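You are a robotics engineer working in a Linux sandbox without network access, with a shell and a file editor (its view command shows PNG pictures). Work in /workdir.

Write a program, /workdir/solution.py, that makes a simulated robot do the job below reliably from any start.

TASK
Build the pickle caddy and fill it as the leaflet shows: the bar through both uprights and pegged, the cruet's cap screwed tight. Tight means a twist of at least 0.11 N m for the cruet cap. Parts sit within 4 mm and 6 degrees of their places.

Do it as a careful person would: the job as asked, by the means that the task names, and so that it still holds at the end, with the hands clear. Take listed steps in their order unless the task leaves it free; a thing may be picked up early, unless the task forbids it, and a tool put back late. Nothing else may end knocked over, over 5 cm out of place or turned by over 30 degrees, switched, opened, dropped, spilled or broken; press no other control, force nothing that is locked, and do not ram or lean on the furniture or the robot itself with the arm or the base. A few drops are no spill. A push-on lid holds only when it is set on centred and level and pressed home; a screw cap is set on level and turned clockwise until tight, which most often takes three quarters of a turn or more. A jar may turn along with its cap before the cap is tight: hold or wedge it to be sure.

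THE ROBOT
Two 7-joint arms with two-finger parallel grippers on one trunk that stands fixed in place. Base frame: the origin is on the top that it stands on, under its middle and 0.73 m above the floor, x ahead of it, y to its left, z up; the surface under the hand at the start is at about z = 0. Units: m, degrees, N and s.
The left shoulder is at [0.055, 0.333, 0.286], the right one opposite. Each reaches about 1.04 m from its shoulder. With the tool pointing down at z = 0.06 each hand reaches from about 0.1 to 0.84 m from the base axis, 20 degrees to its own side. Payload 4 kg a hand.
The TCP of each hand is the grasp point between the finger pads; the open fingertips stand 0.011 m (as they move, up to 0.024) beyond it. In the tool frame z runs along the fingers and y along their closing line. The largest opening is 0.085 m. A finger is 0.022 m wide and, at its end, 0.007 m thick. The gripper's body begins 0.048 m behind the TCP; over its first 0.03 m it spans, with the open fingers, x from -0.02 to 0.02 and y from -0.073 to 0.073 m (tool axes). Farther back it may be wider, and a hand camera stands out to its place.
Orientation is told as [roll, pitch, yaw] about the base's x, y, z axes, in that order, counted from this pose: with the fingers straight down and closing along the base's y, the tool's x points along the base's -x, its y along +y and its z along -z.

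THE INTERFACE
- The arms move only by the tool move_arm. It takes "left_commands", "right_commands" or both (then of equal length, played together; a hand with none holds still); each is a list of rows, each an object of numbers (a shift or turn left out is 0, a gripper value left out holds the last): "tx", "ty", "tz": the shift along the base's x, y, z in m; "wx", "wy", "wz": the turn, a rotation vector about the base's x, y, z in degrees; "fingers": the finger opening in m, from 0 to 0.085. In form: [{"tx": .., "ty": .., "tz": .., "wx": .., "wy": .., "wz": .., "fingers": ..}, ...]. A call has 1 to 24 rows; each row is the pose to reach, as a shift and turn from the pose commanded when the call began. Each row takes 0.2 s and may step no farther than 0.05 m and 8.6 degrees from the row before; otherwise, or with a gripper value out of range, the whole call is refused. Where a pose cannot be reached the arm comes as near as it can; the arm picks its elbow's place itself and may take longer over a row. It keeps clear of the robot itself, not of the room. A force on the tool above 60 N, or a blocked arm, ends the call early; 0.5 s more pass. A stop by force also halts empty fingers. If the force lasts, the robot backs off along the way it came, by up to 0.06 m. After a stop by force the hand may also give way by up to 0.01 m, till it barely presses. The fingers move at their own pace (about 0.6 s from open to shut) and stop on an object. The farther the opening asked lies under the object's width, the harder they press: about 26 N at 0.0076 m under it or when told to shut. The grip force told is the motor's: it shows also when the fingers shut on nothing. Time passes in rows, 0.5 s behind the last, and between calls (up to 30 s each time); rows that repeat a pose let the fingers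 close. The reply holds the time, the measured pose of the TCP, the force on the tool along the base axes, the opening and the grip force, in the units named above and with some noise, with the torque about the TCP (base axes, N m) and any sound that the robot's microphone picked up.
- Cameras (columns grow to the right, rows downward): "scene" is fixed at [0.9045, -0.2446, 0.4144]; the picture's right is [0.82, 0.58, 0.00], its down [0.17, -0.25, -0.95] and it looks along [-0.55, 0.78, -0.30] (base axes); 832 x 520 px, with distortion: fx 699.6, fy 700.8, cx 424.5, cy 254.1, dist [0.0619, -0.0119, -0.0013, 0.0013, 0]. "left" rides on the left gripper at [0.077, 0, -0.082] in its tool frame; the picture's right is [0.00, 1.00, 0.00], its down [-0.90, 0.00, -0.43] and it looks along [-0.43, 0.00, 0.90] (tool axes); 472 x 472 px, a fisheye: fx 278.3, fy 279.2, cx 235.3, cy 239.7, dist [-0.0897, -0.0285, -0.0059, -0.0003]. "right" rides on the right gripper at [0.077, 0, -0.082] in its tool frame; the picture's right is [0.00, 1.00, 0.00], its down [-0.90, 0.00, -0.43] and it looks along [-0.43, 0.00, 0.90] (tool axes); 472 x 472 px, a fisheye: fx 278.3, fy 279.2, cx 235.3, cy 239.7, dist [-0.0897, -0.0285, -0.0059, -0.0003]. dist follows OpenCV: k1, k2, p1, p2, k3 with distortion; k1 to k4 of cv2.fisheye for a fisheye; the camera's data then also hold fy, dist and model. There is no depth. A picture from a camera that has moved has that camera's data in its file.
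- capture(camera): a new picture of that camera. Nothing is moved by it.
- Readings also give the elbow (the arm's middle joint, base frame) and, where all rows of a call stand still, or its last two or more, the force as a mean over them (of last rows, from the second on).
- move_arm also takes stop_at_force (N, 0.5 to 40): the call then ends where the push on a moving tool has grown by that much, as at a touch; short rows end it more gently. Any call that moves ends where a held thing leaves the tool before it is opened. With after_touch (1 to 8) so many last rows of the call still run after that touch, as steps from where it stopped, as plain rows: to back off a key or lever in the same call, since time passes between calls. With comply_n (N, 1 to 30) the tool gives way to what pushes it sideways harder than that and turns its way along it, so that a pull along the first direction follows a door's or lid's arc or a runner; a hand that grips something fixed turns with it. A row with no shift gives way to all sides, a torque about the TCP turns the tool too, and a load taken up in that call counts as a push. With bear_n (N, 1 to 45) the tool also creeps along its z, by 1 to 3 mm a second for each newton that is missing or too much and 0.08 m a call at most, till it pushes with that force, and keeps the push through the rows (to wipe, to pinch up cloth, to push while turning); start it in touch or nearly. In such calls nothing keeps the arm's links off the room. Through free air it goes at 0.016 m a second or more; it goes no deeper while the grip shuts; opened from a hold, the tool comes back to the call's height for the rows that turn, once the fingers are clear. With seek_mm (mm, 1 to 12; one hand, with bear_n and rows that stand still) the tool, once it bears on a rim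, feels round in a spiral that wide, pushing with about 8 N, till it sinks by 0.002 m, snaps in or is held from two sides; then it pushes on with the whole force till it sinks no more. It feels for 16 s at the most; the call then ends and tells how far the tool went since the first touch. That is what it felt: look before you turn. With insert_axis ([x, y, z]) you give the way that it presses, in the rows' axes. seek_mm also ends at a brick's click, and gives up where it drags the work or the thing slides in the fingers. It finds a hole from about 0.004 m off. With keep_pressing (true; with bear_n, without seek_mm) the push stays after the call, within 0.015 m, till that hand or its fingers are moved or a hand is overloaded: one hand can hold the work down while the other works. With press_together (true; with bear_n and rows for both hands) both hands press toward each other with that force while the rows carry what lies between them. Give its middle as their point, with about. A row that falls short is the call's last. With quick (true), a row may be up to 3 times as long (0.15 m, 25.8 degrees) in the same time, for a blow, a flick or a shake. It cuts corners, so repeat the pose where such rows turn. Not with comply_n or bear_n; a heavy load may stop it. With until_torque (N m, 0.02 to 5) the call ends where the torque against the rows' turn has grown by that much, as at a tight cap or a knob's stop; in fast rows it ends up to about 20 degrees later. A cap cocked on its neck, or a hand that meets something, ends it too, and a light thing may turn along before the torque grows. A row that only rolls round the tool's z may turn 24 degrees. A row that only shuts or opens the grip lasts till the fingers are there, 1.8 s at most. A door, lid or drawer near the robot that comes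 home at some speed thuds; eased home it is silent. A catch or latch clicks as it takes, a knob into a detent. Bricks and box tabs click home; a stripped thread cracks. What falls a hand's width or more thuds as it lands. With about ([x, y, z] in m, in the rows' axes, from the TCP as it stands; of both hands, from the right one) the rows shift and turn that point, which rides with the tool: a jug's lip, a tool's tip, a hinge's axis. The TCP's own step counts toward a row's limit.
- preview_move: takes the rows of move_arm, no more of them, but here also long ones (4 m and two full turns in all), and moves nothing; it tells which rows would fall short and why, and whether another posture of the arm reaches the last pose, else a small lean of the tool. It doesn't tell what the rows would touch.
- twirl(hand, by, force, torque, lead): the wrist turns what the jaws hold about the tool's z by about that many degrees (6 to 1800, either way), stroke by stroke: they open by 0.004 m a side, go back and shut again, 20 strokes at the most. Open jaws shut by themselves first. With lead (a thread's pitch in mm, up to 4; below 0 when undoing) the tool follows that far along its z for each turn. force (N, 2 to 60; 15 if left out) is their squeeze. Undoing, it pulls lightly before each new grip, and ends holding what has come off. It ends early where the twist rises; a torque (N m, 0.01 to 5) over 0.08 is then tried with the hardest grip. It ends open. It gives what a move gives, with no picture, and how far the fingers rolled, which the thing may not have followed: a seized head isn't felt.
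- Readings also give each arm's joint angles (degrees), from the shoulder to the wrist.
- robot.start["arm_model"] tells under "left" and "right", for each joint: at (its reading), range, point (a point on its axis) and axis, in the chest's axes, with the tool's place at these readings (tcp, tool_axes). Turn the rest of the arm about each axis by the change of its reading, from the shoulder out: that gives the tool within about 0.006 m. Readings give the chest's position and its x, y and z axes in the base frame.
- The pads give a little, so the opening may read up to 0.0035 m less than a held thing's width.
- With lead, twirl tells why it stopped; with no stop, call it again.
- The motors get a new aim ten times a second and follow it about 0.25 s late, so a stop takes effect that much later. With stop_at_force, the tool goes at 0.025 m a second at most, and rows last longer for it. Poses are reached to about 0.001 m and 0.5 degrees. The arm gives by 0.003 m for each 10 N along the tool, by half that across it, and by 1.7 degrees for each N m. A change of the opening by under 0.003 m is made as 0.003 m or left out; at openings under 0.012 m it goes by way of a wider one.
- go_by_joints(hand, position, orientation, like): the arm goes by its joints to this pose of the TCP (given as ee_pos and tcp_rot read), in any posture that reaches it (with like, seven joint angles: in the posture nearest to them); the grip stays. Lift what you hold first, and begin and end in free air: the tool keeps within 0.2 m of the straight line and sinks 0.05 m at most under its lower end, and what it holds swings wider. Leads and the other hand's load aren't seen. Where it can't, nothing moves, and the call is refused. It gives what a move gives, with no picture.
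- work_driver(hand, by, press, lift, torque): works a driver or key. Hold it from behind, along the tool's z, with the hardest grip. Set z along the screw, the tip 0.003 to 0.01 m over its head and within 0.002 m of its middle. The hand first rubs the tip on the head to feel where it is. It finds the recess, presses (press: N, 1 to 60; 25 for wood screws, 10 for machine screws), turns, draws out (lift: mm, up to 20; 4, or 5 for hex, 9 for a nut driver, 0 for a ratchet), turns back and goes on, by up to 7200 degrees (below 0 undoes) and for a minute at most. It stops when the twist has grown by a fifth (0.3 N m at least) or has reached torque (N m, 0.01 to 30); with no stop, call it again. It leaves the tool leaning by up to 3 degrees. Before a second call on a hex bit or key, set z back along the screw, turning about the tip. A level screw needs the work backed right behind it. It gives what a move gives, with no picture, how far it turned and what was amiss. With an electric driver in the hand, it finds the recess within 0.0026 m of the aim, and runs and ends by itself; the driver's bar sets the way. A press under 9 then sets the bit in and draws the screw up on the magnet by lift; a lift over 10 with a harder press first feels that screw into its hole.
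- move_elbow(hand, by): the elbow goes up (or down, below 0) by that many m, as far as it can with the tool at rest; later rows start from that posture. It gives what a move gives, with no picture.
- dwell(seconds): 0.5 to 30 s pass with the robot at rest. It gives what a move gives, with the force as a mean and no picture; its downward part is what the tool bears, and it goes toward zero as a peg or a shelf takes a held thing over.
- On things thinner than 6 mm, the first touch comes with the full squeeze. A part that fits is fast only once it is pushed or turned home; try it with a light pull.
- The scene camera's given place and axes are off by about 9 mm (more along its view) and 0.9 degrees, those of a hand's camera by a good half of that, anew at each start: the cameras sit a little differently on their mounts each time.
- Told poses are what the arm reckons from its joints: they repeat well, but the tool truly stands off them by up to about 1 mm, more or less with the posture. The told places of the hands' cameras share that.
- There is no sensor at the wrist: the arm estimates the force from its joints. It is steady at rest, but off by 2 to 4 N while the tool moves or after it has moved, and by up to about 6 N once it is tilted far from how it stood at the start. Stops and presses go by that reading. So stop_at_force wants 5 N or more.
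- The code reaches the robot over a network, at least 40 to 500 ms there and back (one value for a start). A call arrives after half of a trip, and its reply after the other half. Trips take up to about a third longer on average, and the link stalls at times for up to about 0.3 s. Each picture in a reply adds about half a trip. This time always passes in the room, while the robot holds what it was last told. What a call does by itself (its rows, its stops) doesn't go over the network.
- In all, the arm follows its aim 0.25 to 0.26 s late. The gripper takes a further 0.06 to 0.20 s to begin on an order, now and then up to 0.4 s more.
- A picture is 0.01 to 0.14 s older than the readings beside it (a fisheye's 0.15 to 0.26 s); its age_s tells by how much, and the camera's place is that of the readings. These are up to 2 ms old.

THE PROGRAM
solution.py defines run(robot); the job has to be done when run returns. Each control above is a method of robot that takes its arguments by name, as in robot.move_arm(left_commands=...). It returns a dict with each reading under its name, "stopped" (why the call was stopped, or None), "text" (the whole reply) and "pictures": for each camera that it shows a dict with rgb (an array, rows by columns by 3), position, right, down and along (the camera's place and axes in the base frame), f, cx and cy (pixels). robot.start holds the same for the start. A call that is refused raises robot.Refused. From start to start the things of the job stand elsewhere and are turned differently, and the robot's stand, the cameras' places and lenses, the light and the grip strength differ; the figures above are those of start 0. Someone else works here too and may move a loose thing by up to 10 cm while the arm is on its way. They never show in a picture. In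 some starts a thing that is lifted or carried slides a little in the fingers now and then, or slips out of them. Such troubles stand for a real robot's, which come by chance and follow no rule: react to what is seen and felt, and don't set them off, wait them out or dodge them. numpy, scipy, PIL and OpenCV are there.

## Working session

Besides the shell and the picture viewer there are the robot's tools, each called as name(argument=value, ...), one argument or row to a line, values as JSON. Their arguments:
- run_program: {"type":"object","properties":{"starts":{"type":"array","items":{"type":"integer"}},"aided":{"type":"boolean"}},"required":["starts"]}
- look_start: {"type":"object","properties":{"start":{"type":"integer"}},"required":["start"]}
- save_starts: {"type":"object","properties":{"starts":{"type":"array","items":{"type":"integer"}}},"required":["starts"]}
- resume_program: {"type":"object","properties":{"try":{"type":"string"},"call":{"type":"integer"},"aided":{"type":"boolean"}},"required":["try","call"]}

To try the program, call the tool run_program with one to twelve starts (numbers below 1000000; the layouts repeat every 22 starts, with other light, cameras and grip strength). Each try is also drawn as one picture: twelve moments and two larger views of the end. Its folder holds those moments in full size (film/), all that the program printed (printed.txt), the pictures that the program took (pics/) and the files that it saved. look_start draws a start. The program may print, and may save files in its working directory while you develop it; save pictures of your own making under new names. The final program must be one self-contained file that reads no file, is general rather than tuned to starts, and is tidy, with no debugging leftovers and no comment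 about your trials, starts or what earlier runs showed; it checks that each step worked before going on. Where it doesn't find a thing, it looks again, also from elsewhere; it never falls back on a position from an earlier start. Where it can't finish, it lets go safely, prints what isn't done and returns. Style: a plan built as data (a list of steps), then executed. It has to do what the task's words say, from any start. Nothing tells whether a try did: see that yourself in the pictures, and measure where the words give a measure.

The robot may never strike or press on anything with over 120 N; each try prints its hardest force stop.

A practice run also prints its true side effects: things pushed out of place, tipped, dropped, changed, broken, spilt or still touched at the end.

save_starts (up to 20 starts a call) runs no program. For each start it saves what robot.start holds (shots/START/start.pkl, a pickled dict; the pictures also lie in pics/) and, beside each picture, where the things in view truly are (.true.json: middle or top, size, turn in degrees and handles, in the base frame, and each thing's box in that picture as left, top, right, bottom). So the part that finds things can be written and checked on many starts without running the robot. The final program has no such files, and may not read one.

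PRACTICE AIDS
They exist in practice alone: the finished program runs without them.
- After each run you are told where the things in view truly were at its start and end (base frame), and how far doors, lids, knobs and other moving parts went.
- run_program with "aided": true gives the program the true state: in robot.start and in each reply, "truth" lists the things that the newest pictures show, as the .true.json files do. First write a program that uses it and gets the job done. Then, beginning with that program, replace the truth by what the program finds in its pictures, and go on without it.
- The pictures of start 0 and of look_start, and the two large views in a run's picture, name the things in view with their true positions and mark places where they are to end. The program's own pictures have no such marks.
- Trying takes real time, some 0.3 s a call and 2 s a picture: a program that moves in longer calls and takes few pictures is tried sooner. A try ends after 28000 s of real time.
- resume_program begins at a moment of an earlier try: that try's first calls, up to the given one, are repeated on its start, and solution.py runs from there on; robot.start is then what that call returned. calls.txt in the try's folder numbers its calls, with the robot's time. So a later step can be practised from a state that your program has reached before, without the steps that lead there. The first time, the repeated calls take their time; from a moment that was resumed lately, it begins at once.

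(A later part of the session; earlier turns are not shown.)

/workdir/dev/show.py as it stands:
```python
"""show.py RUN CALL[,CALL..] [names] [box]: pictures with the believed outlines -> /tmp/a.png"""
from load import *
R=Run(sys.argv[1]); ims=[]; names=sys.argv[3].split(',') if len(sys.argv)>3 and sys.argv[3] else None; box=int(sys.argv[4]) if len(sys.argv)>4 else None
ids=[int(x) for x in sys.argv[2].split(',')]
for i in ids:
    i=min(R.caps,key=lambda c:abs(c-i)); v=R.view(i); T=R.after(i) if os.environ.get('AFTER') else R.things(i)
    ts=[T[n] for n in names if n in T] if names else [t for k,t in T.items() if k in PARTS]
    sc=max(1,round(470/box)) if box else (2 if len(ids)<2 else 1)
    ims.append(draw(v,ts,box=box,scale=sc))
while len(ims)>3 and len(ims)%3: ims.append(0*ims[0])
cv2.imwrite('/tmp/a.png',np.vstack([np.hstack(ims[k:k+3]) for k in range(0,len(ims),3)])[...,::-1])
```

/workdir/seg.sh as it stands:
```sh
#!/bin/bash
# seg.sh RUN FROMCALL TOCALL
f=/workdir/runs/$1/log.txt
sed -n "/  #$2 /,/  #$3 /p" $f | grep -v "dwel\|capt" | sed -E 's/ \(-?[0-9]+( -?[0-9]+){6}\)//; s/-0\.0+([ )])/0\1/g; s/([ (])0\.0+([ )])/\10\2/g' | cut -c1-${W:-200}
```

```bash
cd /workdir/dev && export OMP_NUM_THREADS=1 && ../seg.sh 038_start91 727 775 | cut -c1-170; AFTER=1 python3 show.py 038_start91 745,748,755,758,772,775 "peg 2,board" 200
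```

```text
  #727 move 1  t1131 (420.1 889.1 115.3) (-0.2 0 179.3) F(2.3 -0.5 1.8) T(0.09 0.15 0.14) op24.7 
  #728 move 8 stop_a=8 t1133 (420.7 890.2 75.8) (-0.6 -0.3 179.8) F(-0.6 1.0 2.0) T(-0.16 -0.12 0.11) op24.7 
  #729 move 1  t1135 (420.6 890.1 75.4) (-0.7 -0.3 179.8) F(0.4 0.8 2.4) T(-0.14 -0.01 0.12) op6.8 
TAKE peg 2 (419.9 890.2 38.4) T0.5 err(-0.1 0.2 0.4) trueT0 yawerr-0.4 sc(89 84) cpu0
  #730 move 4  t1136 (420.3 889.9 100.2) (-0.7 -0.2 179.8) F(1.1 -0.1 -0.2) T(0.03 0.11 -0.11) op6.8 
  #731 move 19  t1139 (446.4 727.1 203.9) (-0.7 0.1 -129.0) F(0.8 3.3 0.1) T(-0.51 0.20 0.01) op0.0 ['heard: thud', 'stopped in row 10 (left hand): the held thing left th
!!!! TROUBLE the peg 2 slipped out of the fingers
RECOVER 
  #732 move 2  t1140 (446.3 726.8 233.9) (-0.6 0.1 -129.0) F(0.2 1.5 0.2) T(-0.04 0 0.06) op0.0 
FIND_STRAYS set()
  #733 move 5  t1142 (435.1 603.3 252.5) (-0.1 -0.1 -130.0) F(0.4 2.3 1.4) T(-0.24 0.12 0.08) op0.0 
  #736 move 11  t1147 (434.7 603.8 252.9) (-0.2 0.2 149.8) F(1.8 0.9 1.1) T(-0.23 0.24 -0.09) op0.0 
SEE_BASE base (337.6 597.6 24.0) T0.0 err(-0.4 0.6 0) trueT0 yawerr0 sc(89) cpu0
SEE_BAR bar (334.9 597.4 142.0) T0.0 err(-0.1 0.4 0) trueT0 yawerr-0.3 seat(-2.7 0 130.0) sc(77) cpu0
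  #739 move 6  t1151 (445.8 727.3 136.1) (0.3 0 169.9) F(0.2 -0.4 -0.5) T(-0.05 -0.14 0.20) op0.0 
  #742 move 11  t1156 (446.2 726.5 136.1) (-0.1 0 -109.8) F(0.9 0.9 1.4) T(-0.12 0.21 0.07) op0.0 
LOCATE 0.74 peg 2 (474.3 758.4 14.9) T108.6 err(0.3 -0.6 0.9) trueT106 yawerr-15.5 sc(23 74 23 33 24 18) cpu1
  #745 move 2  t1159 (473.9 758.9 113.4) (-0.2 -0.1 -109.9) F(-1.9 -0.5 2.2) T(0 -0.34 0.17) op0.0 
  #748 move 11  t1164 (474.4 758.6 113.7) (0 0.0 170.0) F(-0.2 1.6 1.0) T(-0.22 -0.02 0.08) op0.0 
LOCATE 0.85 peg 2 (474.2 758.6 14.6) T109.1 err(0.2 -0.4 0.6) trueT106 yawerr-4.4 sc(85 85 16 85 31) cpu0
SET_RIGHT peg 2
GET_HELP False peg 2 (474.2 758.6 14.6) T109.1 err(0.2 -0.4 0.6) trueT106 yawerr-4.4 sc() cpu1
GET_HELP False peg 2 (474.2 758.6 14.6) T109.1 err(0.2 -0.4 0.6) trueT106 yawerr-4.4 sc() cpu1
DRAG peg 2 (474.2 758.6 14.6) T109.1 err(0.2 -0.4 0.6) trueT106 yawerr-4.4
  #751 move 9  t1193 (459.0 775.0 101.1) (0.2 -0.1 -130.2) F(-0.1 -0.1 1.5) T(0.19 -0.02 0.17) op0.0 
  #752 move 1  t1194 (460.0 776.0 98.5) (-0.4 0 -129.8) F(0.7 -0.8 0.6) T(0.05 0.16 0.24) op0.0 
  #753 move 8 stop_a=8 t1196 (458.8 775.9 58.6) (0.2 -0.1 -129.8) F(0 0.4 1.7) T(-0.17 0.08 0.23) op0.0 
  #754 move 6 stop_a=7 t1198 (459.2 775.7 46.0) (0.2 0 -130.3) F(0.7 0.7 0.3) T(-0.14 0.15 0.20) op0.0 
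  #755 move 15 bear_n=7 t1202 (471.2 750.9 42.6) (0 0.6 -130.1) F(-1.4 4.2 5.9) T(-0.27 0.01 0.11) op0.0 
  #756 move 4  t1203 (470.9 748.0 87.9) (0.1 0.2 -130.2) F(1.2 0.1 0.2) T(-0.03 0.32 -0.08) op0.0 
DRAG True peg 2 (485.7 730.9 14.6) T109.1 err(11.7 -28.1 0.6) trueT106 yawerr-4.4 sc() cpu1
  #757 move 2  t1205 (486.0 730.3 113.1) (0.1 0.2 -130.2) F(-0.2 1.5 -0.5) T(-0.28 0.08 0.03) op0.0 
  #760 move 11  t1210 (485.7 731.5 113.8) (-0.2 -0.1 150.2) F(2.7 -0.3 -0.7) T(-0.01 0.33 0.16) op0.0 
LOCATE 0.75 peg 2 (485.2 735.4 10.7) T108.7 err(0.2 -0.6 0.7) trueT105 yawerr13.1 sc(70 69 14 75 22) cpu0
SET_RIGHT peg 2
TAKE peg 2 cost26.3 grip[0, 0, 38] tilt19 roll83>-66
  #763 move 4  t1217 (511.9 710.4 78.6) (4.3 -19.0 127.6) F(0.5 2.4 3.7) T(-0.47 0.07 0.35) op42.4 
  #766 move 1  t1220 (506.5 713.5 69.8) (2.9 -16.7 128.1) F(2.3 0.1 2.1) T(-0.10 0.34 0.23) op42.4 
  #767 move 8 stop_a=8 t1222 (497.8 721.4 32.7) (2.9 -16.7 127.6) F(-0.3 2.6 1.0) T(-0.48 -0.12 0.34) op42.4 
  #768 move 1  t1223 (498.4 721.7 34.1) (2.8 -16.7 127.6) F(-1.0 0.6 4.5) T(-0.33 -0.37 0.12) op16.4 
  #769 move 1  t1225 (497.5 721.3 32.0) (2.8 -16.7 127.7) F(2.2 -1.1 1.7) T(-0.05 0.10 0.14) op42.4 
!!!! TROUBLE the fingers did not close on the peg 2 as they should
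RECOVER 
  #770 move 2  t1226 (504.1 715.1 61.3) (2.7 -16.7 127.6) F(-0.8 1.8 0.7) T(-0.39 -0.21 0.06) op42.4 
FIND_STRAYS set()
  #771 move 10  t1229 (434.2 604.3 252.6) (0.2 0.1 150.1) F(1.9 1.2 -0.4) T(-0.19 0.24 -0.18) op42.4 
  #774 move 11  t1233 (434.9 604.0 253.1) (-0.2 -0.1 -129.8) F(1.3 1.0 1.0) T(-0.16 0.19 0) op42.4 
```

View /tmp/a.png

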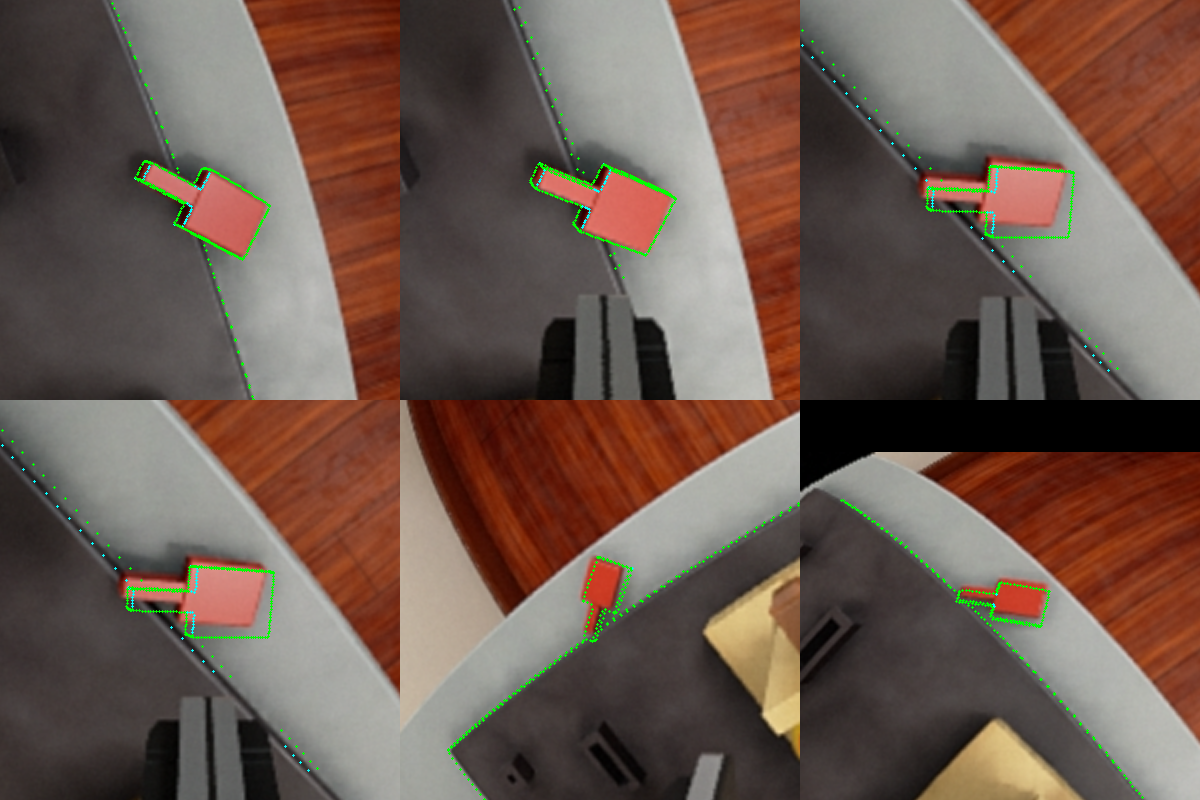

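```bash
cd /workdir; ls; wc -l src/*.py; cat src/55_plan.py
```

```text
build.sh
dev
lg.sh
pics
runs
seg.sh
shots
solution.py
src
src_031
src_033
start0
tab.py
tab2.py
   260 src/10_geometry.py
    94 src/20_parts.py
   133 src/30_views.py
   155 src/35_fit.py
   311 src/40_find.py
   109 src/50_arm.py
   276 src/55_plan.py
   132 src/58_hand.py
   383 src/60_work.py
   427 src/70_steps.py
  2280 total


# ---------------------------------------------------------------- reach and room of the left hand

SHOULDER = np.array([0.055, 0.333, 0.286])
UPPER_ARM, FOREARM, HAND_LENGTH = 0.421, 0.314, 0.309
SHORTEST_SPAN, LONGEST_SPAN = 0.275, 0.718
APPROACH = 50 * MM
MARGINS = 14 * MM, 4 * MM  # the room that is kept on the way, and the least that will do


def polar(tool):
    """The wrist's bearing, radius and height about the shoulder, the tool's roll and its lean."""
    wrist = backed(tool, HAND_LENGTH)[:3, 3] - SHOULDER
    lean = swing(-Z, tool[:3, 2])
    yaw = heading(-lean.T @ tool[:3, 0])
    return np.r_[heading(wrist), norm(wrist[:2]), wrist[2], wrap(heading(wrist) - yaw - np.pi),
                 turn(-yaw * Z) @ turn_vector(lean)]


def from_polar(values):
    bearing, radius, height, roll = values[:4]
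    rotation = turn((bearing - roll - np.pi) * Z) @ tool_axes(0, values[4:])
    return backed(frame(SHOULDER + radius * level(bearing) + height * Z, rotation), -HAND_LENGTH)


def column_gap(tool):
    """How near the hand comes to an arm's column. The robot keeps it off them as if it were wide open."""
    near = [axis for axis in SHOULDER[:2] * [(1, 1), (1, -1)] if norm(tool[:2, 3] - axis) < 0.3]
    return min((norm(hand_points(tool, WIDE_OPEN)[:, :2] - axis).min() for axis in near), default=1) - COLUMN.high[0]


def strain(tool):
    """How awkward a pose is for the arm; infinite where it is out of reach."""
    wrist = backed(tool, HAND_LENGTH)[:3, 3] - SHOULDER
    span = norm(wrist)
    if not SHORTEST_SPAN < span < LONGEST_SPAN or tool[2, 2] > -np.cos(63 * DEG):
        return np.inf
    droop = np.arccos((span ** 2 + FOREARM ** 2 - UPPER_ARM ** 2) / (2 * span * FOREARM))
    bend = angle_between(turn(droop * unit(np.cross(Z, wrist))) @ wrist, tool[:3, 2])
    roll, gap = polar(tool)[3], column_gap(tool)
    if bend > 108 * DEG or abs(roll) > 172 * DEG or abs(heading(wrist)) > 125 * DEG or gap < 8 * MM:
        return np.inf
    stretch = ramp(span, 0.66, LONGEST_SPAN) + ramp(span, 0.32, SHORTEST_SPAN)
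    return (roll / (130 * DEG)) ** 4 + stretch ** 2 + 3 * ramp(gap, 15 * MM, 8 * MM)


@functools.cache
def hand_skin(millimetres):
    """Points all over the hand at that opening."""
    points = []
    for box in hand_boxes(millimetres * MM):
        ends = np.reshape(box, (3, 2))
        step = np.interp(ends[2, 1], (-250, -165, -60, -10), (24, 14, 7, 4))
        grid = np.stack(np.meshgrid(*(np.linspace(a, b, int((b - a) / step) + 2) for a, b in ends)), axis=-1)
        points.append(grid[np.any((grid == ends[:, 0]) | (grid == ends[:, 1]), axis=-1)])
    return np.vstack(points) * MM


def hand_points(tool, opening):
    return carry(tool, hand_skin(round(opening / MM)))


def gaps(points, things, enough=20 * MM):
    """How near the points come to each thing, as far as that is under enough."""
    found = [enough]
    low, high = points.min(axis=0), points.max(axis=0)
    for thing in things:
        if box_distance(thing.centre, low, high) < thing.solid.radius + enough:
            seen = local(thing.pose, points)
            near = seen[np.all((seen > thing.solid.low - enough) & (seen < thing.solid.high + enough), axis=1)]
            found.append(thing.solid.distance(near).min(initial=enough))
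    return np.array(found)


def crowding(points, things):
    """How closely things crowd round the points; infinite where one touches."""
    found = gaps(points, things, 12 * MM)
    return np.inf if found.min() < 0.9 * MM else 3 * np.sum((1 - found / (12 * MM)) ** 2)


def route(start, goal, body, things):
    """Poses from start to goal, round the shoulder, never under the bar, and just high enough for the body to pass."""
    def in_the_open(tool):
        poses = (backed(tool, distance) for distance in np.arange(0, 0.12, 10 * MM))
        return next((pose for pose in poses if gaps(carry(pose, body), roofed).min() > MARGINS[1]), tool)

    def raised(values, lift):
        height = values[2] + lift
        radius = np.clip(values[1], *np.sqrt(np.maximum(np.square([SHORTEST_SPAN, 0.727]) - height ** 2, 0)))
        return from_polar(np.r_[values[0], radius, height, values[3:]])

    roofed = [Thing("under the bar", UNDER_BAR, pose=thing.pose) for thing in things
              if thing.solid is BAR and thing.centre[2] > 0.1]
    first, last = in_the_open(start), in_the_open(goal)
    a, b = polar(first), polar(last)
    count = int(max(gap_between(first, last)[0] / (20 * MM), norm((b - a)[3:]) / (9 * DEG))) + 2
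    ways, lifts = np.linspace(a, b, count), []
    for values in ways:
        clear = (lift for margin, lift in itertools.product(MARGINS, np.arange(0, 0.3, 10 * MM))
                 if gaps(carry(raised(values, lift), body), things + roofed, margin).min() >= margin)
        lifts.append(next(clear, None))
    if None in lifts:
        raise Trouble("there is no free way for the hand")
    rising = np.minimum(np.maximum.accumulate(lifts), np.maximum.accumulate(lifts[::-1])[::-1])
    lifts = np.max([rising, np.r_[rising[1:], 0], np.r_[0, rising[:-1]]], axis=0)
    return [start, first] + [raised(values, lift) for values, lift in zip(ways, lifts)] + [last, goal]


def leans(*tilts):
    """No lean, and leans to all sides by those angles (degrees)."""
    return [np.zeros(3)] + [tilt * DEG * level(way) for tilt in tilts for way in spread(0, 2 * np.pi, 45 * DEG)]


def viewpoints(thing, others, opening, near):
    """Two tool poses from which the camera sees the thing closely and from different sides."""
    point, offers, chosen = thing.centre, [], []
    for yaw, lean, distance in itertools.product(spread(0, 2 * np.pi, 20 * DEG), leans(18, 36), (70 * MM, 110 * MM)):
        tool = backed(frame(point, tool_axes(yaw, lean)), distance + min(thing.solid.radius, 70 * MM))
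        cost = strain(tool) + (norm(lean) / (20 * DEG)) ** 2 + 10 * distance
        if cost < np.inf:
            offers.append((cost + 4 * (not marks_facing(thing, carry(tool, CAMERA_PLACE))), tool))
    for _ in range(2):
        roll = polar(chosen[-1] if chosen else near)[3]
        for _, tool in sorted(offers, key=lambda offer: offer[0] + 0.4 * abs(polar(offer[1])[3] - roll)):
            eye = carry(tool, CAMERA_PLACE)
            sight = np.linspace(point, eye, 40)[6:]
            apart = all(angle_between(eye - point, carry(other, CAMERA_PLACE) - point) > 27 * DEG for other in chosen)
            in_sight = apart and gaps(sight, others).min() > 8 * MM
            if in_sight and gaps(hand_points(tool, opening), others).min() > 16 * MM:
                chosen.append(tool)
                break
    return chosen


# ---------------------------------------------------------------- ways to hold the parts

ALL_ROUND, FINELY_ROUND = tuple(range(0, 360, 15)), tuple(range(0, 360, 5))
BY_FACES, BY_EDGES = (90, 270), (0, 180)
SLANTS = sorted({side * slant for slant in (0, 10, 15, 20, 32, 45, 57, 72, 90, 105, 120, 135) for side in (1, -1)})


@dataclass(frozen=True)
class Grip:
    """A point of a part between the pads, how far the tips reach past it, and the part's width there (mm)."""
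    point: tuple
    depth: float
    width: float
    spins: tuple = ALL_ROUND
    cost: float = 0.0

    @property
    def opening(self):
        return min(WIDE_OPEN, (self.width + 18) * MM)

    def tool(self, spin, slant):
        """The tool's pose in the part's axes."""
        over = frame(np.multiply(self.point, MM), tool_axes(0, slant * DEG * Y))
        return frame(rotation=turn(spin * DEG * Z)) @ backed(over, fingertip(self.width * MM) - self.depth * MM)

    def bite(self, solid, slant):
        """The area (square mm) over which a pad bears on the part."""
        pad = np.array(list(itertools.product(spread(-11, 11, 1), [self.width / 2 - 1.5], spread(-38, 0, 1))))
        points = carry(self.tool(self.spins[0], slant), pad * MM + fingertip(self.width * MM) * Z)
        return np.sum(solid.distance(points) < 0)


GRIPS = {
    CROCK: [Grip((0, 0, 38), 10, 56)],
    CRUET: [Grip((0, 0, 41), 9, 46)],
    SHAKER: [Grip((0, 0, 66), 12, 34), Grip((0, 0, 62), 6, 34, cost=1)],
    LID: [Grip((0, 0, 20), 6.5, 15.6), Grip((0, 0, 21), 3, 15.6, cost=3), Grip((0, 0, 6), 2, 56, cost=8)],
    CAP: [Grip((0, 0, 8), 5.5, 32), Grip((0, 0, 9), 3, 32, FINELY_ROUND, 2), Grip((0, 0, 9), 0, 32, FINELY_ROUND, 5)],
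    UPRIGHT: [Grip((0, 0, 125), 20, 56, BY_EDGES), Grip((0, 0, 123), 19, 10, BY_FACES, 6),
              Grip((0, 0, 80), 3.5, 56, BY_EDGES, 7), Grip((0, 0, 85), -2.9, 56, BY_EDGES, 7),
              Grip((0, 0, 85), -6, 56, BY_EDGES, 8)],
    PEG: [Grip((0, 0, 44), 5.5, 7, BY_FACES), Grip((0, 0, 45), 5.5, 24, BY_EDGES, 3),
          Grip((0, 0, 38), 2, 24, BY_EDGES, 7), Grip((0, 0, 38), -1.2, 24, BY_EDGES, 10),
          Grip((0, 0, 28), -4.7, 24, BY_EDGES, 8), Grip((0, 0, 46), -4.7, 24, BY_EDGES, 8),
          Grip((0, 0, 25), -8.1, 24, BY_EDGES, 9), Grip((0, 0, 49), -8.1, 24, BY_EDGES, 9)],
    BAR: [Grip((along, 0, 0), 5, 16, (0, 180), abs(along) / 15) for along in (0, 35, -35, 65, -65, 90, -90)],
}


@dataclass
class Hold:
    """How to take a thing to a goal: the grip, and the tool's poses where it takes and where it leaves it."""
    cost: float
    grip: Grip
    take: np.ndarray
    leave: np.ndarray
    goal: np.ndarray


def easy_poses(thing, grip, slant, others, opening):
    """The least awkward few tool poses for that grip on the thing, each with its cost."""
    pose, axis, found = thing.pose, thing.pose[:3, 2], []
    if thing.solid.round:  # spun so that the first of the grips closes level
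        pose = frame(pose[:3, 3], swing(Z, axis) @ turn(heading(axis) * Z))
    tools = [pose @ grip.tool(spin, slant) for spin in grip.spins]
    costs = [strain(tool) + strain(backed(tool, APPROACH)) + 12 * (1 + tool[2, 2]) ** 2 for tool in tools]
    for cost, tool in sorted(zip(costs, tools), key=lambda offer: offer[0]):
        if cost == np.inf or (len(found) > 2 and cost > sorted(c for c, _ in found)[2]):
            break
        swept = np.vstack([hand_points(tool, grip.width * MM), hand_points(shifted(tool, 20 * MM * Z), grip.width * MM)]
                          + [hand_points(backed(tool, share * APPROACH), opening) for share in (0, 0.5, 1)])
        cost += crowding(swept, others)
        if cost < np.inf and thing.distance(hand_points(tool, opening)).min() > 2 * MM:
            found.append((cost, tool))
    return found


def find_hold(thing, goals, others, grips, avoid=(), most_slant=180):
    """The best way to take the thing, in one grip, to the first of the goals that it can be taken to; or None."""
    @functools.cache
    def takes(grip, slant):
        """Tool poses that are like one to avoid cost more."""
        def tried(tool):
            return sum(all(np.less(gap_between(tool, pose), (20 * MM, 25 * DEG))) for pose in avoid)

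        found = easy_poses(thing, grip, slant, others, grip.opening) if grip.bite(thing.solid, slant) > 15 else []
        return [(cost + 4 * tried(tool) ** 2, tool) for cost, tool in found]

    slants = [slant for slant in SLANTS if abs(slant) <= most_slant]
    offers = [(grip.cost + abs(slant) / 9, grip, slant) for grip in grips for slant in slants]
    for goal in goals:
        chosen = None
        for base_cost, grip, slant in sorted(offers, key=lambda offer: offer[0]):
            if chosen and base_cost > chosen.cost:
                break
            leaves = takes(grip, slant) and easy_poses(thing.at(goal), grip, slant, others, (grip.width + 9) * MM)
            for (a, take), (b, leave) in itertools.product(takes(grip, slant), leaves):
                rolling = abs(polar(take)[3] - polar(leave)[3]) * (0.2 + 2 * norm(leave[:2, 2]))
                if chosen is None or base_cost + a + b + rolling < chosen.cost:
                    chosen = Hold(base_cost + a + b + rolling, grip, take, leave, goal)
        if chosen:
            return chosen
    return None


def roomy_shifts(thing, others):
    """Level shifts that bring the thing to more room and within easy reach, touching nothing; the best first."""
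    lifted, offers = thing.skin + 2 * MM * Z, []
    standing = [other for other in others if carry(other.pose, other.solid.high)[2] > lifted[:, 2].min() + 3 * MM
                or other.solid not in (BOARD, TABLE)]
    edge = next(other.pose[0, 3] for other in others if other.solid is TABLE)
    least = min(gaps(lifted, others).min(), MM) - 0.3 * MM
    for way, length in itertools.product(map(level, spread(0, 2 * np.pi, 15 * DEG)), (30 * MM, 55 * MM, 80 * MM)):
        end, swept = thing.centre + length * way, np.vstack([lifted + gone * way for gone in spread(0, length, 6 * MM)])
        if end[0] < max(edge - 30 * MM, thing.centre[0]) and gaps(swept, others).min() > least:
            cramp = np.sum((1 - gaps(lifted + length * way, standing, 70 * MM) / (70 * MM)) ** 2)
            stretch = max(abs(norm((end - SHOULDER)[:2]) - 0.48) - 0.15, 0)
            offers.append((cramp + 10 * stretch + length, length * way))
    return [shift for _, shift in sorted(offers, key=lambda offer: offer[0])]


def find_drag(thing, others):
    """A pose of the shut hand with its tips on top of the thing, and a shift that drags it into the open; or None."""
    def free(tools):
        return all(crowding(hand_points(tool, SHUT), others) + strain(tool) < np.inf for tool in tools)

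    def bearing(lean, spot, yaw):
        axes = tool_axes(yaw, lean)
        return backed(frame(spot + np.abs(axes[2, :2]) @ (11, 7) * MM * Z, axes), fingertip(SHUT))

    top = thing.skin[thing.skin[:, 2] > thing.skin[:, 2].max() - 2 * MM]
    spots = [top.mean(axis=0)] + [0.3 * top.mean(axis=0) + 0.7 * top[np.argmax(top @ way)] for way in (X, Y, -X, -Y)]
    tools = itertools.starmap(bearing, itertools.product(leans(12, 22, 32), spots, spread(0, 2 * np.pi, 20 * DEG)))
    tools = list(itertools.islice((tool for tool in tools if free([tool, backed(tool, APPROACH)])), 30))
    tools.sort(key=lambda tool: crowding(hand_points(tool, SHUT), others) + strain(tool)
               + 200 * norm(carry(tool, fingertip(SHUT) * Z) - spots[0]))
    for shift, tool in itertools.product(roomy_shifts(thing, others), tools):
        way = line(tool, shifted(tool, shift), 12 * MM)
        if free([backed(way[-1], APPROACH)] + way):
            return tool, shift
    return None
```

```bash
cd /workdir; cat src/60_work.py
```

```text
# ---------------------------------------------------------------- looking, taking and leaving

WORK_AREA = np.array([[0.03, 0.06], [0.68, 1.24]])
SURVEY = [frame((x, y, z), tool_axes(yaw * DEG, lean * DEG * X)) for x, y, z, yaw, lean in (
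    (0.30, 0.85, 0.28, -10, 0), (0.33, 0.62, 0.28, -20, 0), (0.33, 0.40, 0.28, -90, 0),
    (0.34, 0.22, 0.28, -110, 0), (0.37, 0.40, 0.28, -180, 0), (0.36, 0.64, 0.28, -180, 0),
    (0.34, 0.86, 0.28, -180, 0), (0.28, 0.95, 0.26, -260, 15))]
SEARCH_ORDER = ("upright 1", "upright 2", "bar", "shaker", "cruet", "blue lid", "blue crock", "white crock",
                "white lid", "cap", "peg 1", "peg 2")
GLIMPSED, SEEN, WELL_SEEN = 0.2, 0.42, 0.62
HELPER_PARKED = frame((0.40, 0.22, 0.33), tool_axes(0))
HELPER_POSTURE = [18, 7, 0, 95, 0, 78, 162]
CRAMPED, HELPER_REACH = 0.135, 0.79


def overlooks(point):
    """Tool poses from which the camera looks down on the point from three sides."""
    turns = [tool_axes(heading(point - SHOULDER) - np.pi + roll * DEG) for roll in (-110, -5, 100)]
    return [frame(point - 0.05 * axes[:, 0] + 0.22 * Z, axes) for axes in turns]


class Worker(Hand):
    """The left hand with its camera, what it knows of the room, and the right hand as its helper."""

    def __init__(self, robot):
        super().__init__(robot, "left")
        self.robot, self.mount, self.helper = robot, Mount(), Hand(robot, "right")
        self.things = {"table": Thing("table", TABLE, pose=frame(2 * X)),
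                       "column": Thing("column", COLUMN, pose=frame(SHOULDER * (1, 1, 0))),
                       "right column": Thing("column", COLUMN, pose=frame(SHOULDER * (1, -1, 0)))}
        self.strays, self.failed_takes = set(), []

    @property
    def base(self):
        return self.things["base"]

    def note_seat(self, thing):
        """Remembers where the thing sits on the base, so that it moves along with the base."""
        self.seats[thing.name] = inverse(self.base.pose) @ thing.pose

    def note_rack(self, thing):
        """Remembers the rack that the thing stands in, if it does."""
        if thing.solid in RACKS and tilt_of(thing.pose) < 10 * DEG and thing.pose[2, 3] < BOARD_TOP + 3 * MM:
            place = frame((*thing.pose[:2, 3], BOARD_TOP), turn(heading(thing.pose[:3, 0]) * Z))
            self.things[f"rack of {thing.name}"] = Thing("rack", RACKS[thing.solid], pose=place)

    # ---- looking

    def look(self):
        """Takes a picture, and notes which loose parts it does not show where they were."""
        self.arm.rest()
        self.follow()
        picture = self.robot.capture(camera="left")["pictures"]["left"]
        view = View(picture, self.arm.pose, self.arm.opening, self.mount)
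        loose = [thing for thing in self.others(self.load) if thing.name in set(SEARCH_ORDER) - set(self.seats)]
        self.strays.update(thing.name for thing in loose if missing(thing, view, self.others(thing)))
        return view

    def look_from(self, tools):
        views = []
        for tool in tools:
            self.travel(tool)
            views.append(self.look())
        return views

    def look_at(self, thing):
        return self.look_from(viewpoints(thing, self.others(thing), self.arm.opening, self.arm.pose))

    def area(self, around=None, reach=140 * MM):
        """The part of the table that is worth searching, all of it or about a point."""
        area = np.minimum(WORK_AREA, (self.things["table"].pose[0, 3], np.inf))
        return area if around is None else np.clip(around[:2] + [[-reach], [reach]], *area)

    def find(self, thing, views, enough, count=3):
        """Searches the table for the thing and keeps its pose if it fits well enough."""
        results = search(thing, views, self.others(thing), self.area(), count)
        if not results or results[0][0] < enough:
            return False
        thing.pose = results[0][1]
        self.things[thing.name] = thing
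        return True

    def learn_mount(self, base, views):
        """Fits the base and the camera's mount together, from several first guesses at the mount."""
        def trial(x, y):
            seen, self.mount.offset = base.at(base.pose), frame((x * MM, y * MM, 0))
            score = fit(seen, views, at_rest(seen), (), (14, 10, 7, 5, 3, 2, 2), self.mount)
            return score, seen.pose, self.mount.offset

        _, base.pose, self.mount.offset = best(trial(x, y) for x in (0, -8, 8) for y in (0, -8, 8))

    def survey(self):
        """Looks over the table, learns how the camera sits, and finds the board and the parts."""
        self.helper.move(HELPER_PARKED)
        self.arm.set_opening(WIDE_OPEN)
        views = self.look_from(SURVEY)
        board, base = Thing("board", BOARD, "black"), Thing("base", *PARTS["base"])
        if not all(self.find(thing, views, 0.05, 1) for thing in (board, base)):
            raise Trouble("the board and the base are not to be seen")
        close = self.look_from(overlooks(base.centre))
        self.learn_mount(base, close)
        base.pose = match(base, close, [board])[1]
        views += close
        board.pose = match(board, views, [base])[1]
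        self.things["table"].pose = frame(table_edge(views, board) * X)
        self.things["leaflet"] = Thing("leaflet", LEAFLET_STAND, pose=leaflet_pose(views, board))
        for name in SEARCH_ORDER:
            self.find(Thing(name, *PARTS[name]), views, GLIMPSED)
        for solid in RACKS:  # of two like parts, each goes to the end of the base that is nearer to it
            twins = [thing for thing in self.things.values() if thing.solid is solid]
            poses = sorted((twin.pose for twin in twins), key=lambda pose: local(base.pose, pose[:3, 3])[0])
            for twin, pose in zip(twins, poses):
                twin.pose = pose
                self.note_rack(twin)
        fit(base, views, at_rest(base), self.others(base), (4, 3, 2, 2), self.mount)

    def locate(self, thing, views):
        """Fits the thing in close views: where it was believed to be, or else nearby."""
        def likelier(plain, odd):
            """An odd pose has to differ from a plain one, and to fit much better."""
            skin = thing.solid.skin
            apart = norm(carry(aligned(thing.at(plain[1]), odd[1]), skin) - carry(plain[1], skin)).max()
            return odd if apart > 2.5 * MM and odd[0] > max(plain[0] + 0.15, SEEN) else plain

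        def distance(pose):
            return norm(thing.at(pose).centre - thing.centre)

        others, loose = self.others(thing), thing.at(thing.pose)
        loose_score = fit(loose, views, Belief(thing.pose, (4, 4, 4), (6, 6, 6)), others)
        loose_score -= 0.25 * wrong_marks(loose, views, others)
        score, pose = likelier(match(thing, views, others), (loose_score, loose.pose))
        if score < WELL_SEEN:
            results = [(score, pose)] + search(thing, views, others, self.area(thing.centre), 2, True)
            if norm(thing.centre - self.base.centre) < 0.25:
                results += search_base(thing, views, others, self.base)
            score, pose = max(results, key=lambda found: found[0] - 0.7 * distance(found[1]))
        if score < WELL_SEEN:
            score, pose = likelier((score, pose), tumbled(thing.at(pose), views, others))
        if score >= GLIMPSED:
            thing.pose = pose
        return score

    def likely_poses(self, thing):
        """Where to look for the thing: where it is believed to be, then where a search of the whole table points."""
        if thing.pose is not None:
            yield thing.pose
        self.travel(SURVEY[0], WIDE_OPEN)
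        results = search(thing, self.look_from(SURVEY), self.others(thing), self.area(), 5)
        yield from (pose for score, pose in results[:3] if score >= GLIMPSED)

    def inspect(self, name):
        """Finds a part from close by; gives the views."""
        thing = self.things.get(name) or Thing(name, *PARTS[name])
        for pose in self.likely_poses(thing):
            thing.pose, self.things[name] = pose, thing
            for _ in range(2):
                believed, views = thing.centre, self.look_at(thing)
                if views and self.locate(thing, views) >= SEEN and norm(thing.centre - believed) < 40 * MM:
                    self.strays.discard(name)
                    return views
        raise Trouble(f"the {name} is not to be seen")

    def find_strays(self):
        """Looks for the parts that have left their places, so that the hand keeps clear of them."""
        for name in sorted(self.strays - set(self.seats)):
            thing = self.things[name]
            views = self.look_at(thing)
            if views:
                self.locate(thing, views)
        self.strays.clear()

    def see_base(self, views):
        """Fits the base anew, and with it all that has been put into it; tells whether it was seen."""
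        base, others = self.base, self.others(self.base)

        def trial(shift, yaw):
            thing = base.at(shifted(turned(base.pose, turn(yaw * DEG * Z), base.centre), shift))
            return fit(thing, views, at_rest(thing), others, (7, 4, 2.5, 2)), thing.pose

        score, pose = trial(0, 0)
        if score < 0.72:
            nearby = [trial(8 * MM * level(way), yaw) for way in spread(0, 2 * np.pi, 61 * DEG) for yaw in (-3, 3)]
            nearby += [trial(way * along * MM * base.pose[:3, 0], 0) for along in range(8, 48, 7) for way in (-1, 1)]
            score, pose = best([(score, pose)] + nearby)
        if score >= 0.45:
            self.move_base(pose)
        return score >= 0.45

    def move_base(self, pose):
        self.base.pose = pose
        for name, seat in self.seats.items():
            if self.things[name] is not self.load:
                self.things[name].pose = pose @ seat

    def find_base(self):
        """Rises and looks down on the base, searching round about if it has gone; gives the views."""
        base = self.base
        self.move(shifted(self.arm.pose, max(0.24 - self.arm.pose[2, 3], 0) * Z), 25 * MM)
        views = self.look_from(overlooks(base.centre))
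        if not self.see_base(views):
            others = [other for other in self.others(base) if other.name not in self.seats]
            for _, pose in search(base, views, others, self.area(base.centre, 250 * MM), 1):
                self.move_base(aligned(base, pose))
            if not self.see_base(views):
                raise Trouble("the base is not to be seen")
        return views

    def look_at_base(self):
        """A view that shows the base: from where the hand is, or else from above."""
        view = self.look()
        return view if self.see_base([view]) else self.find_base()[-1]

    def see_load(self, view):
        """Fits the load in the fingers; tells whether it was seen there. If not, it is taken to hang far down."""
        load, others, closing = self.load, self.others(self.load), view.tool[:3, 1]
        taken, across = view.tool @ self.as_taken, unit(np.cross(closing, Z))
        pinch = carry(taken, np.multiply(self.grip.point, MM))
        axes = np.column_stack([across, closing, np.cross(across, closing)])

        def trial(slide, swung):
            thing = load.at(shifted(turned(taken, turn(swung * DEG * closing), pinch), -slide * MM * Z))
            swings = swung or (slide and load.solid is BAR)
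            shifts, turns = (0.03, 1, 3) if slide else (1, 1, 0.03), (0.03, 3 if swings else 0.03, 0.1)
            belief = Belief(thing.pose, shifts, turns, axes, pinch)
            return fit(thing, [view], belief, others, (5, 3, 2, 2)) - 0.1 * bool(slide) - 0.2 * bool(swung), thing.pose

        results = [trial(0, 0)]
        if best(results)[0] < 0.6:
            results += [trial(slide, 0) for slide in (3, 7, 11, 15, 19, 24)]
        if best(results)[0] < 0.35:
            results += [trial(slide, swung) for slide in (0, 4, 10) for swung in (-6, 6, -14, 14)]
        score, pose = best(results)
        seen = score > 0.25 or load.solid.round
        load.pose = pose if seen else shifted(taken, -35 * MM * Z)
        self.in_hand = inverse(view.tool) @ load.pose
        return seen

    def check_load(self, view):
        if not self.see_load(view):
            raise Trouble(f"the {self.load.name} hangs askew in the fingers")

    # ---- taking and leaving

    def take(self, thing, hold, views):
        """Grips the thing as the hold says, after a last look from just above it."""
        on_thing, others, seen = inverse(thing.pose) @ hold.take, self.others(thing), thing.at(thing.pose)
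        self.failed_takes.append(hold.take)
        self.travel(backed(hold.take, APPROACH), hold.grip.opening)
        view = self.look()
        score = fit(seen, [view], at_rest(thing), others)
        if score < 0.25 or norm(np.cross(seen.centre - thing.centre, unit(view.eye - thing.centre))) > 3 * MM:
            self.failed_takes.pop()
            raise Trouble(f"the {thing.name} is no longer where it was")
        fit(thing, views + [view], at_rest(thing), others, (3, 2, 2))
        self.note_rack(thing)
        self.come_down(thing, thing.pose @ on_thing)
        self.close_on(thing, hold.grip)
        self.failed_takes.pop()

    def free_spots(self, thing, reach):
        """Spots on the board, within that reach of the right shoulder, with room for the thing; the handiest first."""
        board, half_width, offers = self.things["board"], min(thing.solid.high[:2].max(), 40 * MM), []
        others = [other for other in self.others(thing) if other.solid not in (BOARD, TABLE)]
        for x, y in itertools.product(spread(-0.12, 0.11, 20 * MM), spread(-0.33, 0.33, 20 * MM)):
            spot = carry(board.pose, np.array([x, y, BOARD_TOP]))
            room = gaps(spot + np.outer((15, 50, 100), Z) * MM, others, 0.1).min() - half_width
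            cost = strain(frame(spot + 50 * MM * Z, tool_axes(heading(spot - SHOULDER) - np.pi)))
            if room > 15 * MM and cost < np.inf and norm(spot[:2] - SHOULDER[:2] * (1, -1)) < reach:
                offers.append((2 * cost - 30 * min(room, 60 * MM) + 2 * norm(spot - thing.centre), spot))
        spots = []
        for _, spot in sorted(offers, key=lambda offer: offer[0]):
            if len(spots) < 5 and all(norm(spot - other) > 70 * MM for other in spots):
                spots.append(spot)
        return spots

    def better_rests(self, thing, reach=np.inf):
        """Poses on the board from which the thing is easier to take, the best kind first."""
        solid, spots = thing.solid, self.free_spots(thing, reach)
        if solid.round:
            leaning = [[turn(tilt * DEG * level(way * DEG)) for way in range(45, 360, 90)] for tilt in (25, 38, 45)]
            lying = [swing(Z, level(way * DEG)) for way in (-135, -90, 180, -45, 135, 0)]
            kinds = [[np.eye(3)], *leaning, lying] if solid in (LID, CAP) else [[np.eye(3)], lying]
        else:
            face = thing.pose[:3, 2 if solid is BAR else 0]
            flat = swing(face, np.copysign(1, face[2]) * Z) @ thing.pose[:3, :3]
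            kinds = [[turn(yaw * Z) @ flat for yaw in np.radians([90, -90, 180, 0, 45, -45])]]
        board = self.things["board"]
        others = [other for other in self.others(thing) if other.solid not in (BOARD, TABLE)]
        for rotations, spot in itertools.product(kinds, spots):
            for pose in settled(solid, np.array(rotations), spot, [board]):
                if gaps(carry(pose, solid.skin), others).min() > 12 * MM:
                    yield pose

    def put_down(self, goal):
        self.see_load(self.look())
        super().put_down(goal)

    def get_help(self, thing, shallower=0.0):
        """Has the right hand bring the thing into the open, with grips so much (mm) shallower; tells if it could."""
        helper = self.helper
        helper.things = {name: other.at(mirrored(other.pose)) for name, other in self.things.items()}
        twin = helper.things[thing.name]
        goals = map(mirrored, self.better_rests(thing, HELPER_REACH))
        grips = [replace(grip, depth=grip.depth - shallower) for grip in GRIPS[thing.solid]]
        hold = find_hold(twin, goals, helper.others(twin), grips, self.failed_takes)
        if not hold:
            return False
        self.travel(SURVEY[0])
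        helper.arm.take_posture(HELPER_PARKED, HELPER_POSTURE)
        self.failed_takes.append(hold.take)
        del helper.things["column"]  # it cannot be passed over, and the robot keeps the hand off it anyway
        try:
            helper.travel(backed(hold.take, APPROACH), hold.grip.opening)
            helper.arm.raise_elbow()
            helper.come_down(twin, hold.take)
            helper.close_on(twin, hold.grip)
            helper.carry_to(shifted(hold.leave, 25 * MM * Z))
            helper.put_down(hold.goal)
            self.failed_takes.pop()
        finally:
            helper.withdraw()
            helper.travel(HELPER_PARKED)
            thing.pose = mirrored(twin.pose)
        return True

    def drag(self, thing):
        """Bears on the thing with the shut fingers and drags it into the open; tells if it could."""
        found = find_drag(thing, self.others(thing))
        if not found:
            return False
        tool, shift = found
        self.travel(backed(tool, APPROACH), SHUT)
        self.come_down(thing, backed(tool, 8 * MM))
        self.move(shifted(tool, -4 * MM * Z), 2 * MM, stop_at_force=TOUCH)
        self.press(TOUCH, [self.arm.pose] * 2 + line(self.arm.pose, shifted(self.arm.pose, shift), 2.5 * MM))
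        self.move(backed(self.arm.pose, APPROACH), 15 * MM)
        thing.pose = shifted(thing.pose, shift)
        return True

    def set_right(self, thing, views, leads_on):
        """Takes a thing that lies awkwardly and sets it down in a pose that leads on, or at least in another."""
        def differs(pose):
            shift, angle = thing.at(pose).centre - thing.centre, angle_between(pose[:3, 2], thing.pose[:3, 2])
            return norm(shift) > 60 * MM or angle > 60 * DEG

        cramped = norm((thing.centre - SHOULDER)[:2]) < CRAMPED
        if cramped and len(self.failed_takes) < 2 and self.get_help(thing):
            return
        rests = list(self.better_rests(thing))
        goals = itertools.chain(filter(leads_on, rests), filter(differs, rests))
        hold = find_hold(thing, goals, self.others(thing), GRIPS[thing.solid], self.failed_takes)
        if hold:
            self.take(thing, hold, views)
            self.carry_to(shifted(hold.leave, 25 * MM * Z))
            self.put_down(hold.goal)
        elif not (self.get_help(thing) or self.get_help(thing, 2.5) or self.drag(thing)):
            raise Trouble(f"the {thing.name} cannot be reached")

    def fetch(self, thing, views, goal, above):
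        """Brings the part to that height above the goal. A round part is first stood up."""
        grips = GRIPS[thing.solid]

        def leads_on(pose):
            if thing.solid in (LID, CAP) or (thing.solid.round and tilt_of(pose) < DEG):
                return True
            target = frame((*thing.at(pose).centre[:2], BOARD_TOP)) if thing.solid.round else goal
            return find_hold(thing.at(pose), [target], self.others(thing), grips)

        for _ in range(4):
            hold, others = None, self.others(thing)
            if not thing.solid.round:
                hold = find_hold(thing, [goal], others, grips, self.failed_takes)
            elif tilt_of(thing.pose) < 2 * DEG:
                hold = find_hold(thing, [goal], others, grips[:1], self.failed_takes, 0 if thing.solid is CAP else 20)
            if hold:
                self.take(thing, hold, views)
                self.carry_to(shifted(hold.leave, above * Z))
                return
            self.set_right(thing, views, leads_on)
            views = self.inspect(thing.name)
        raise Trouble(f"the {thing.name} could not be set right")
```

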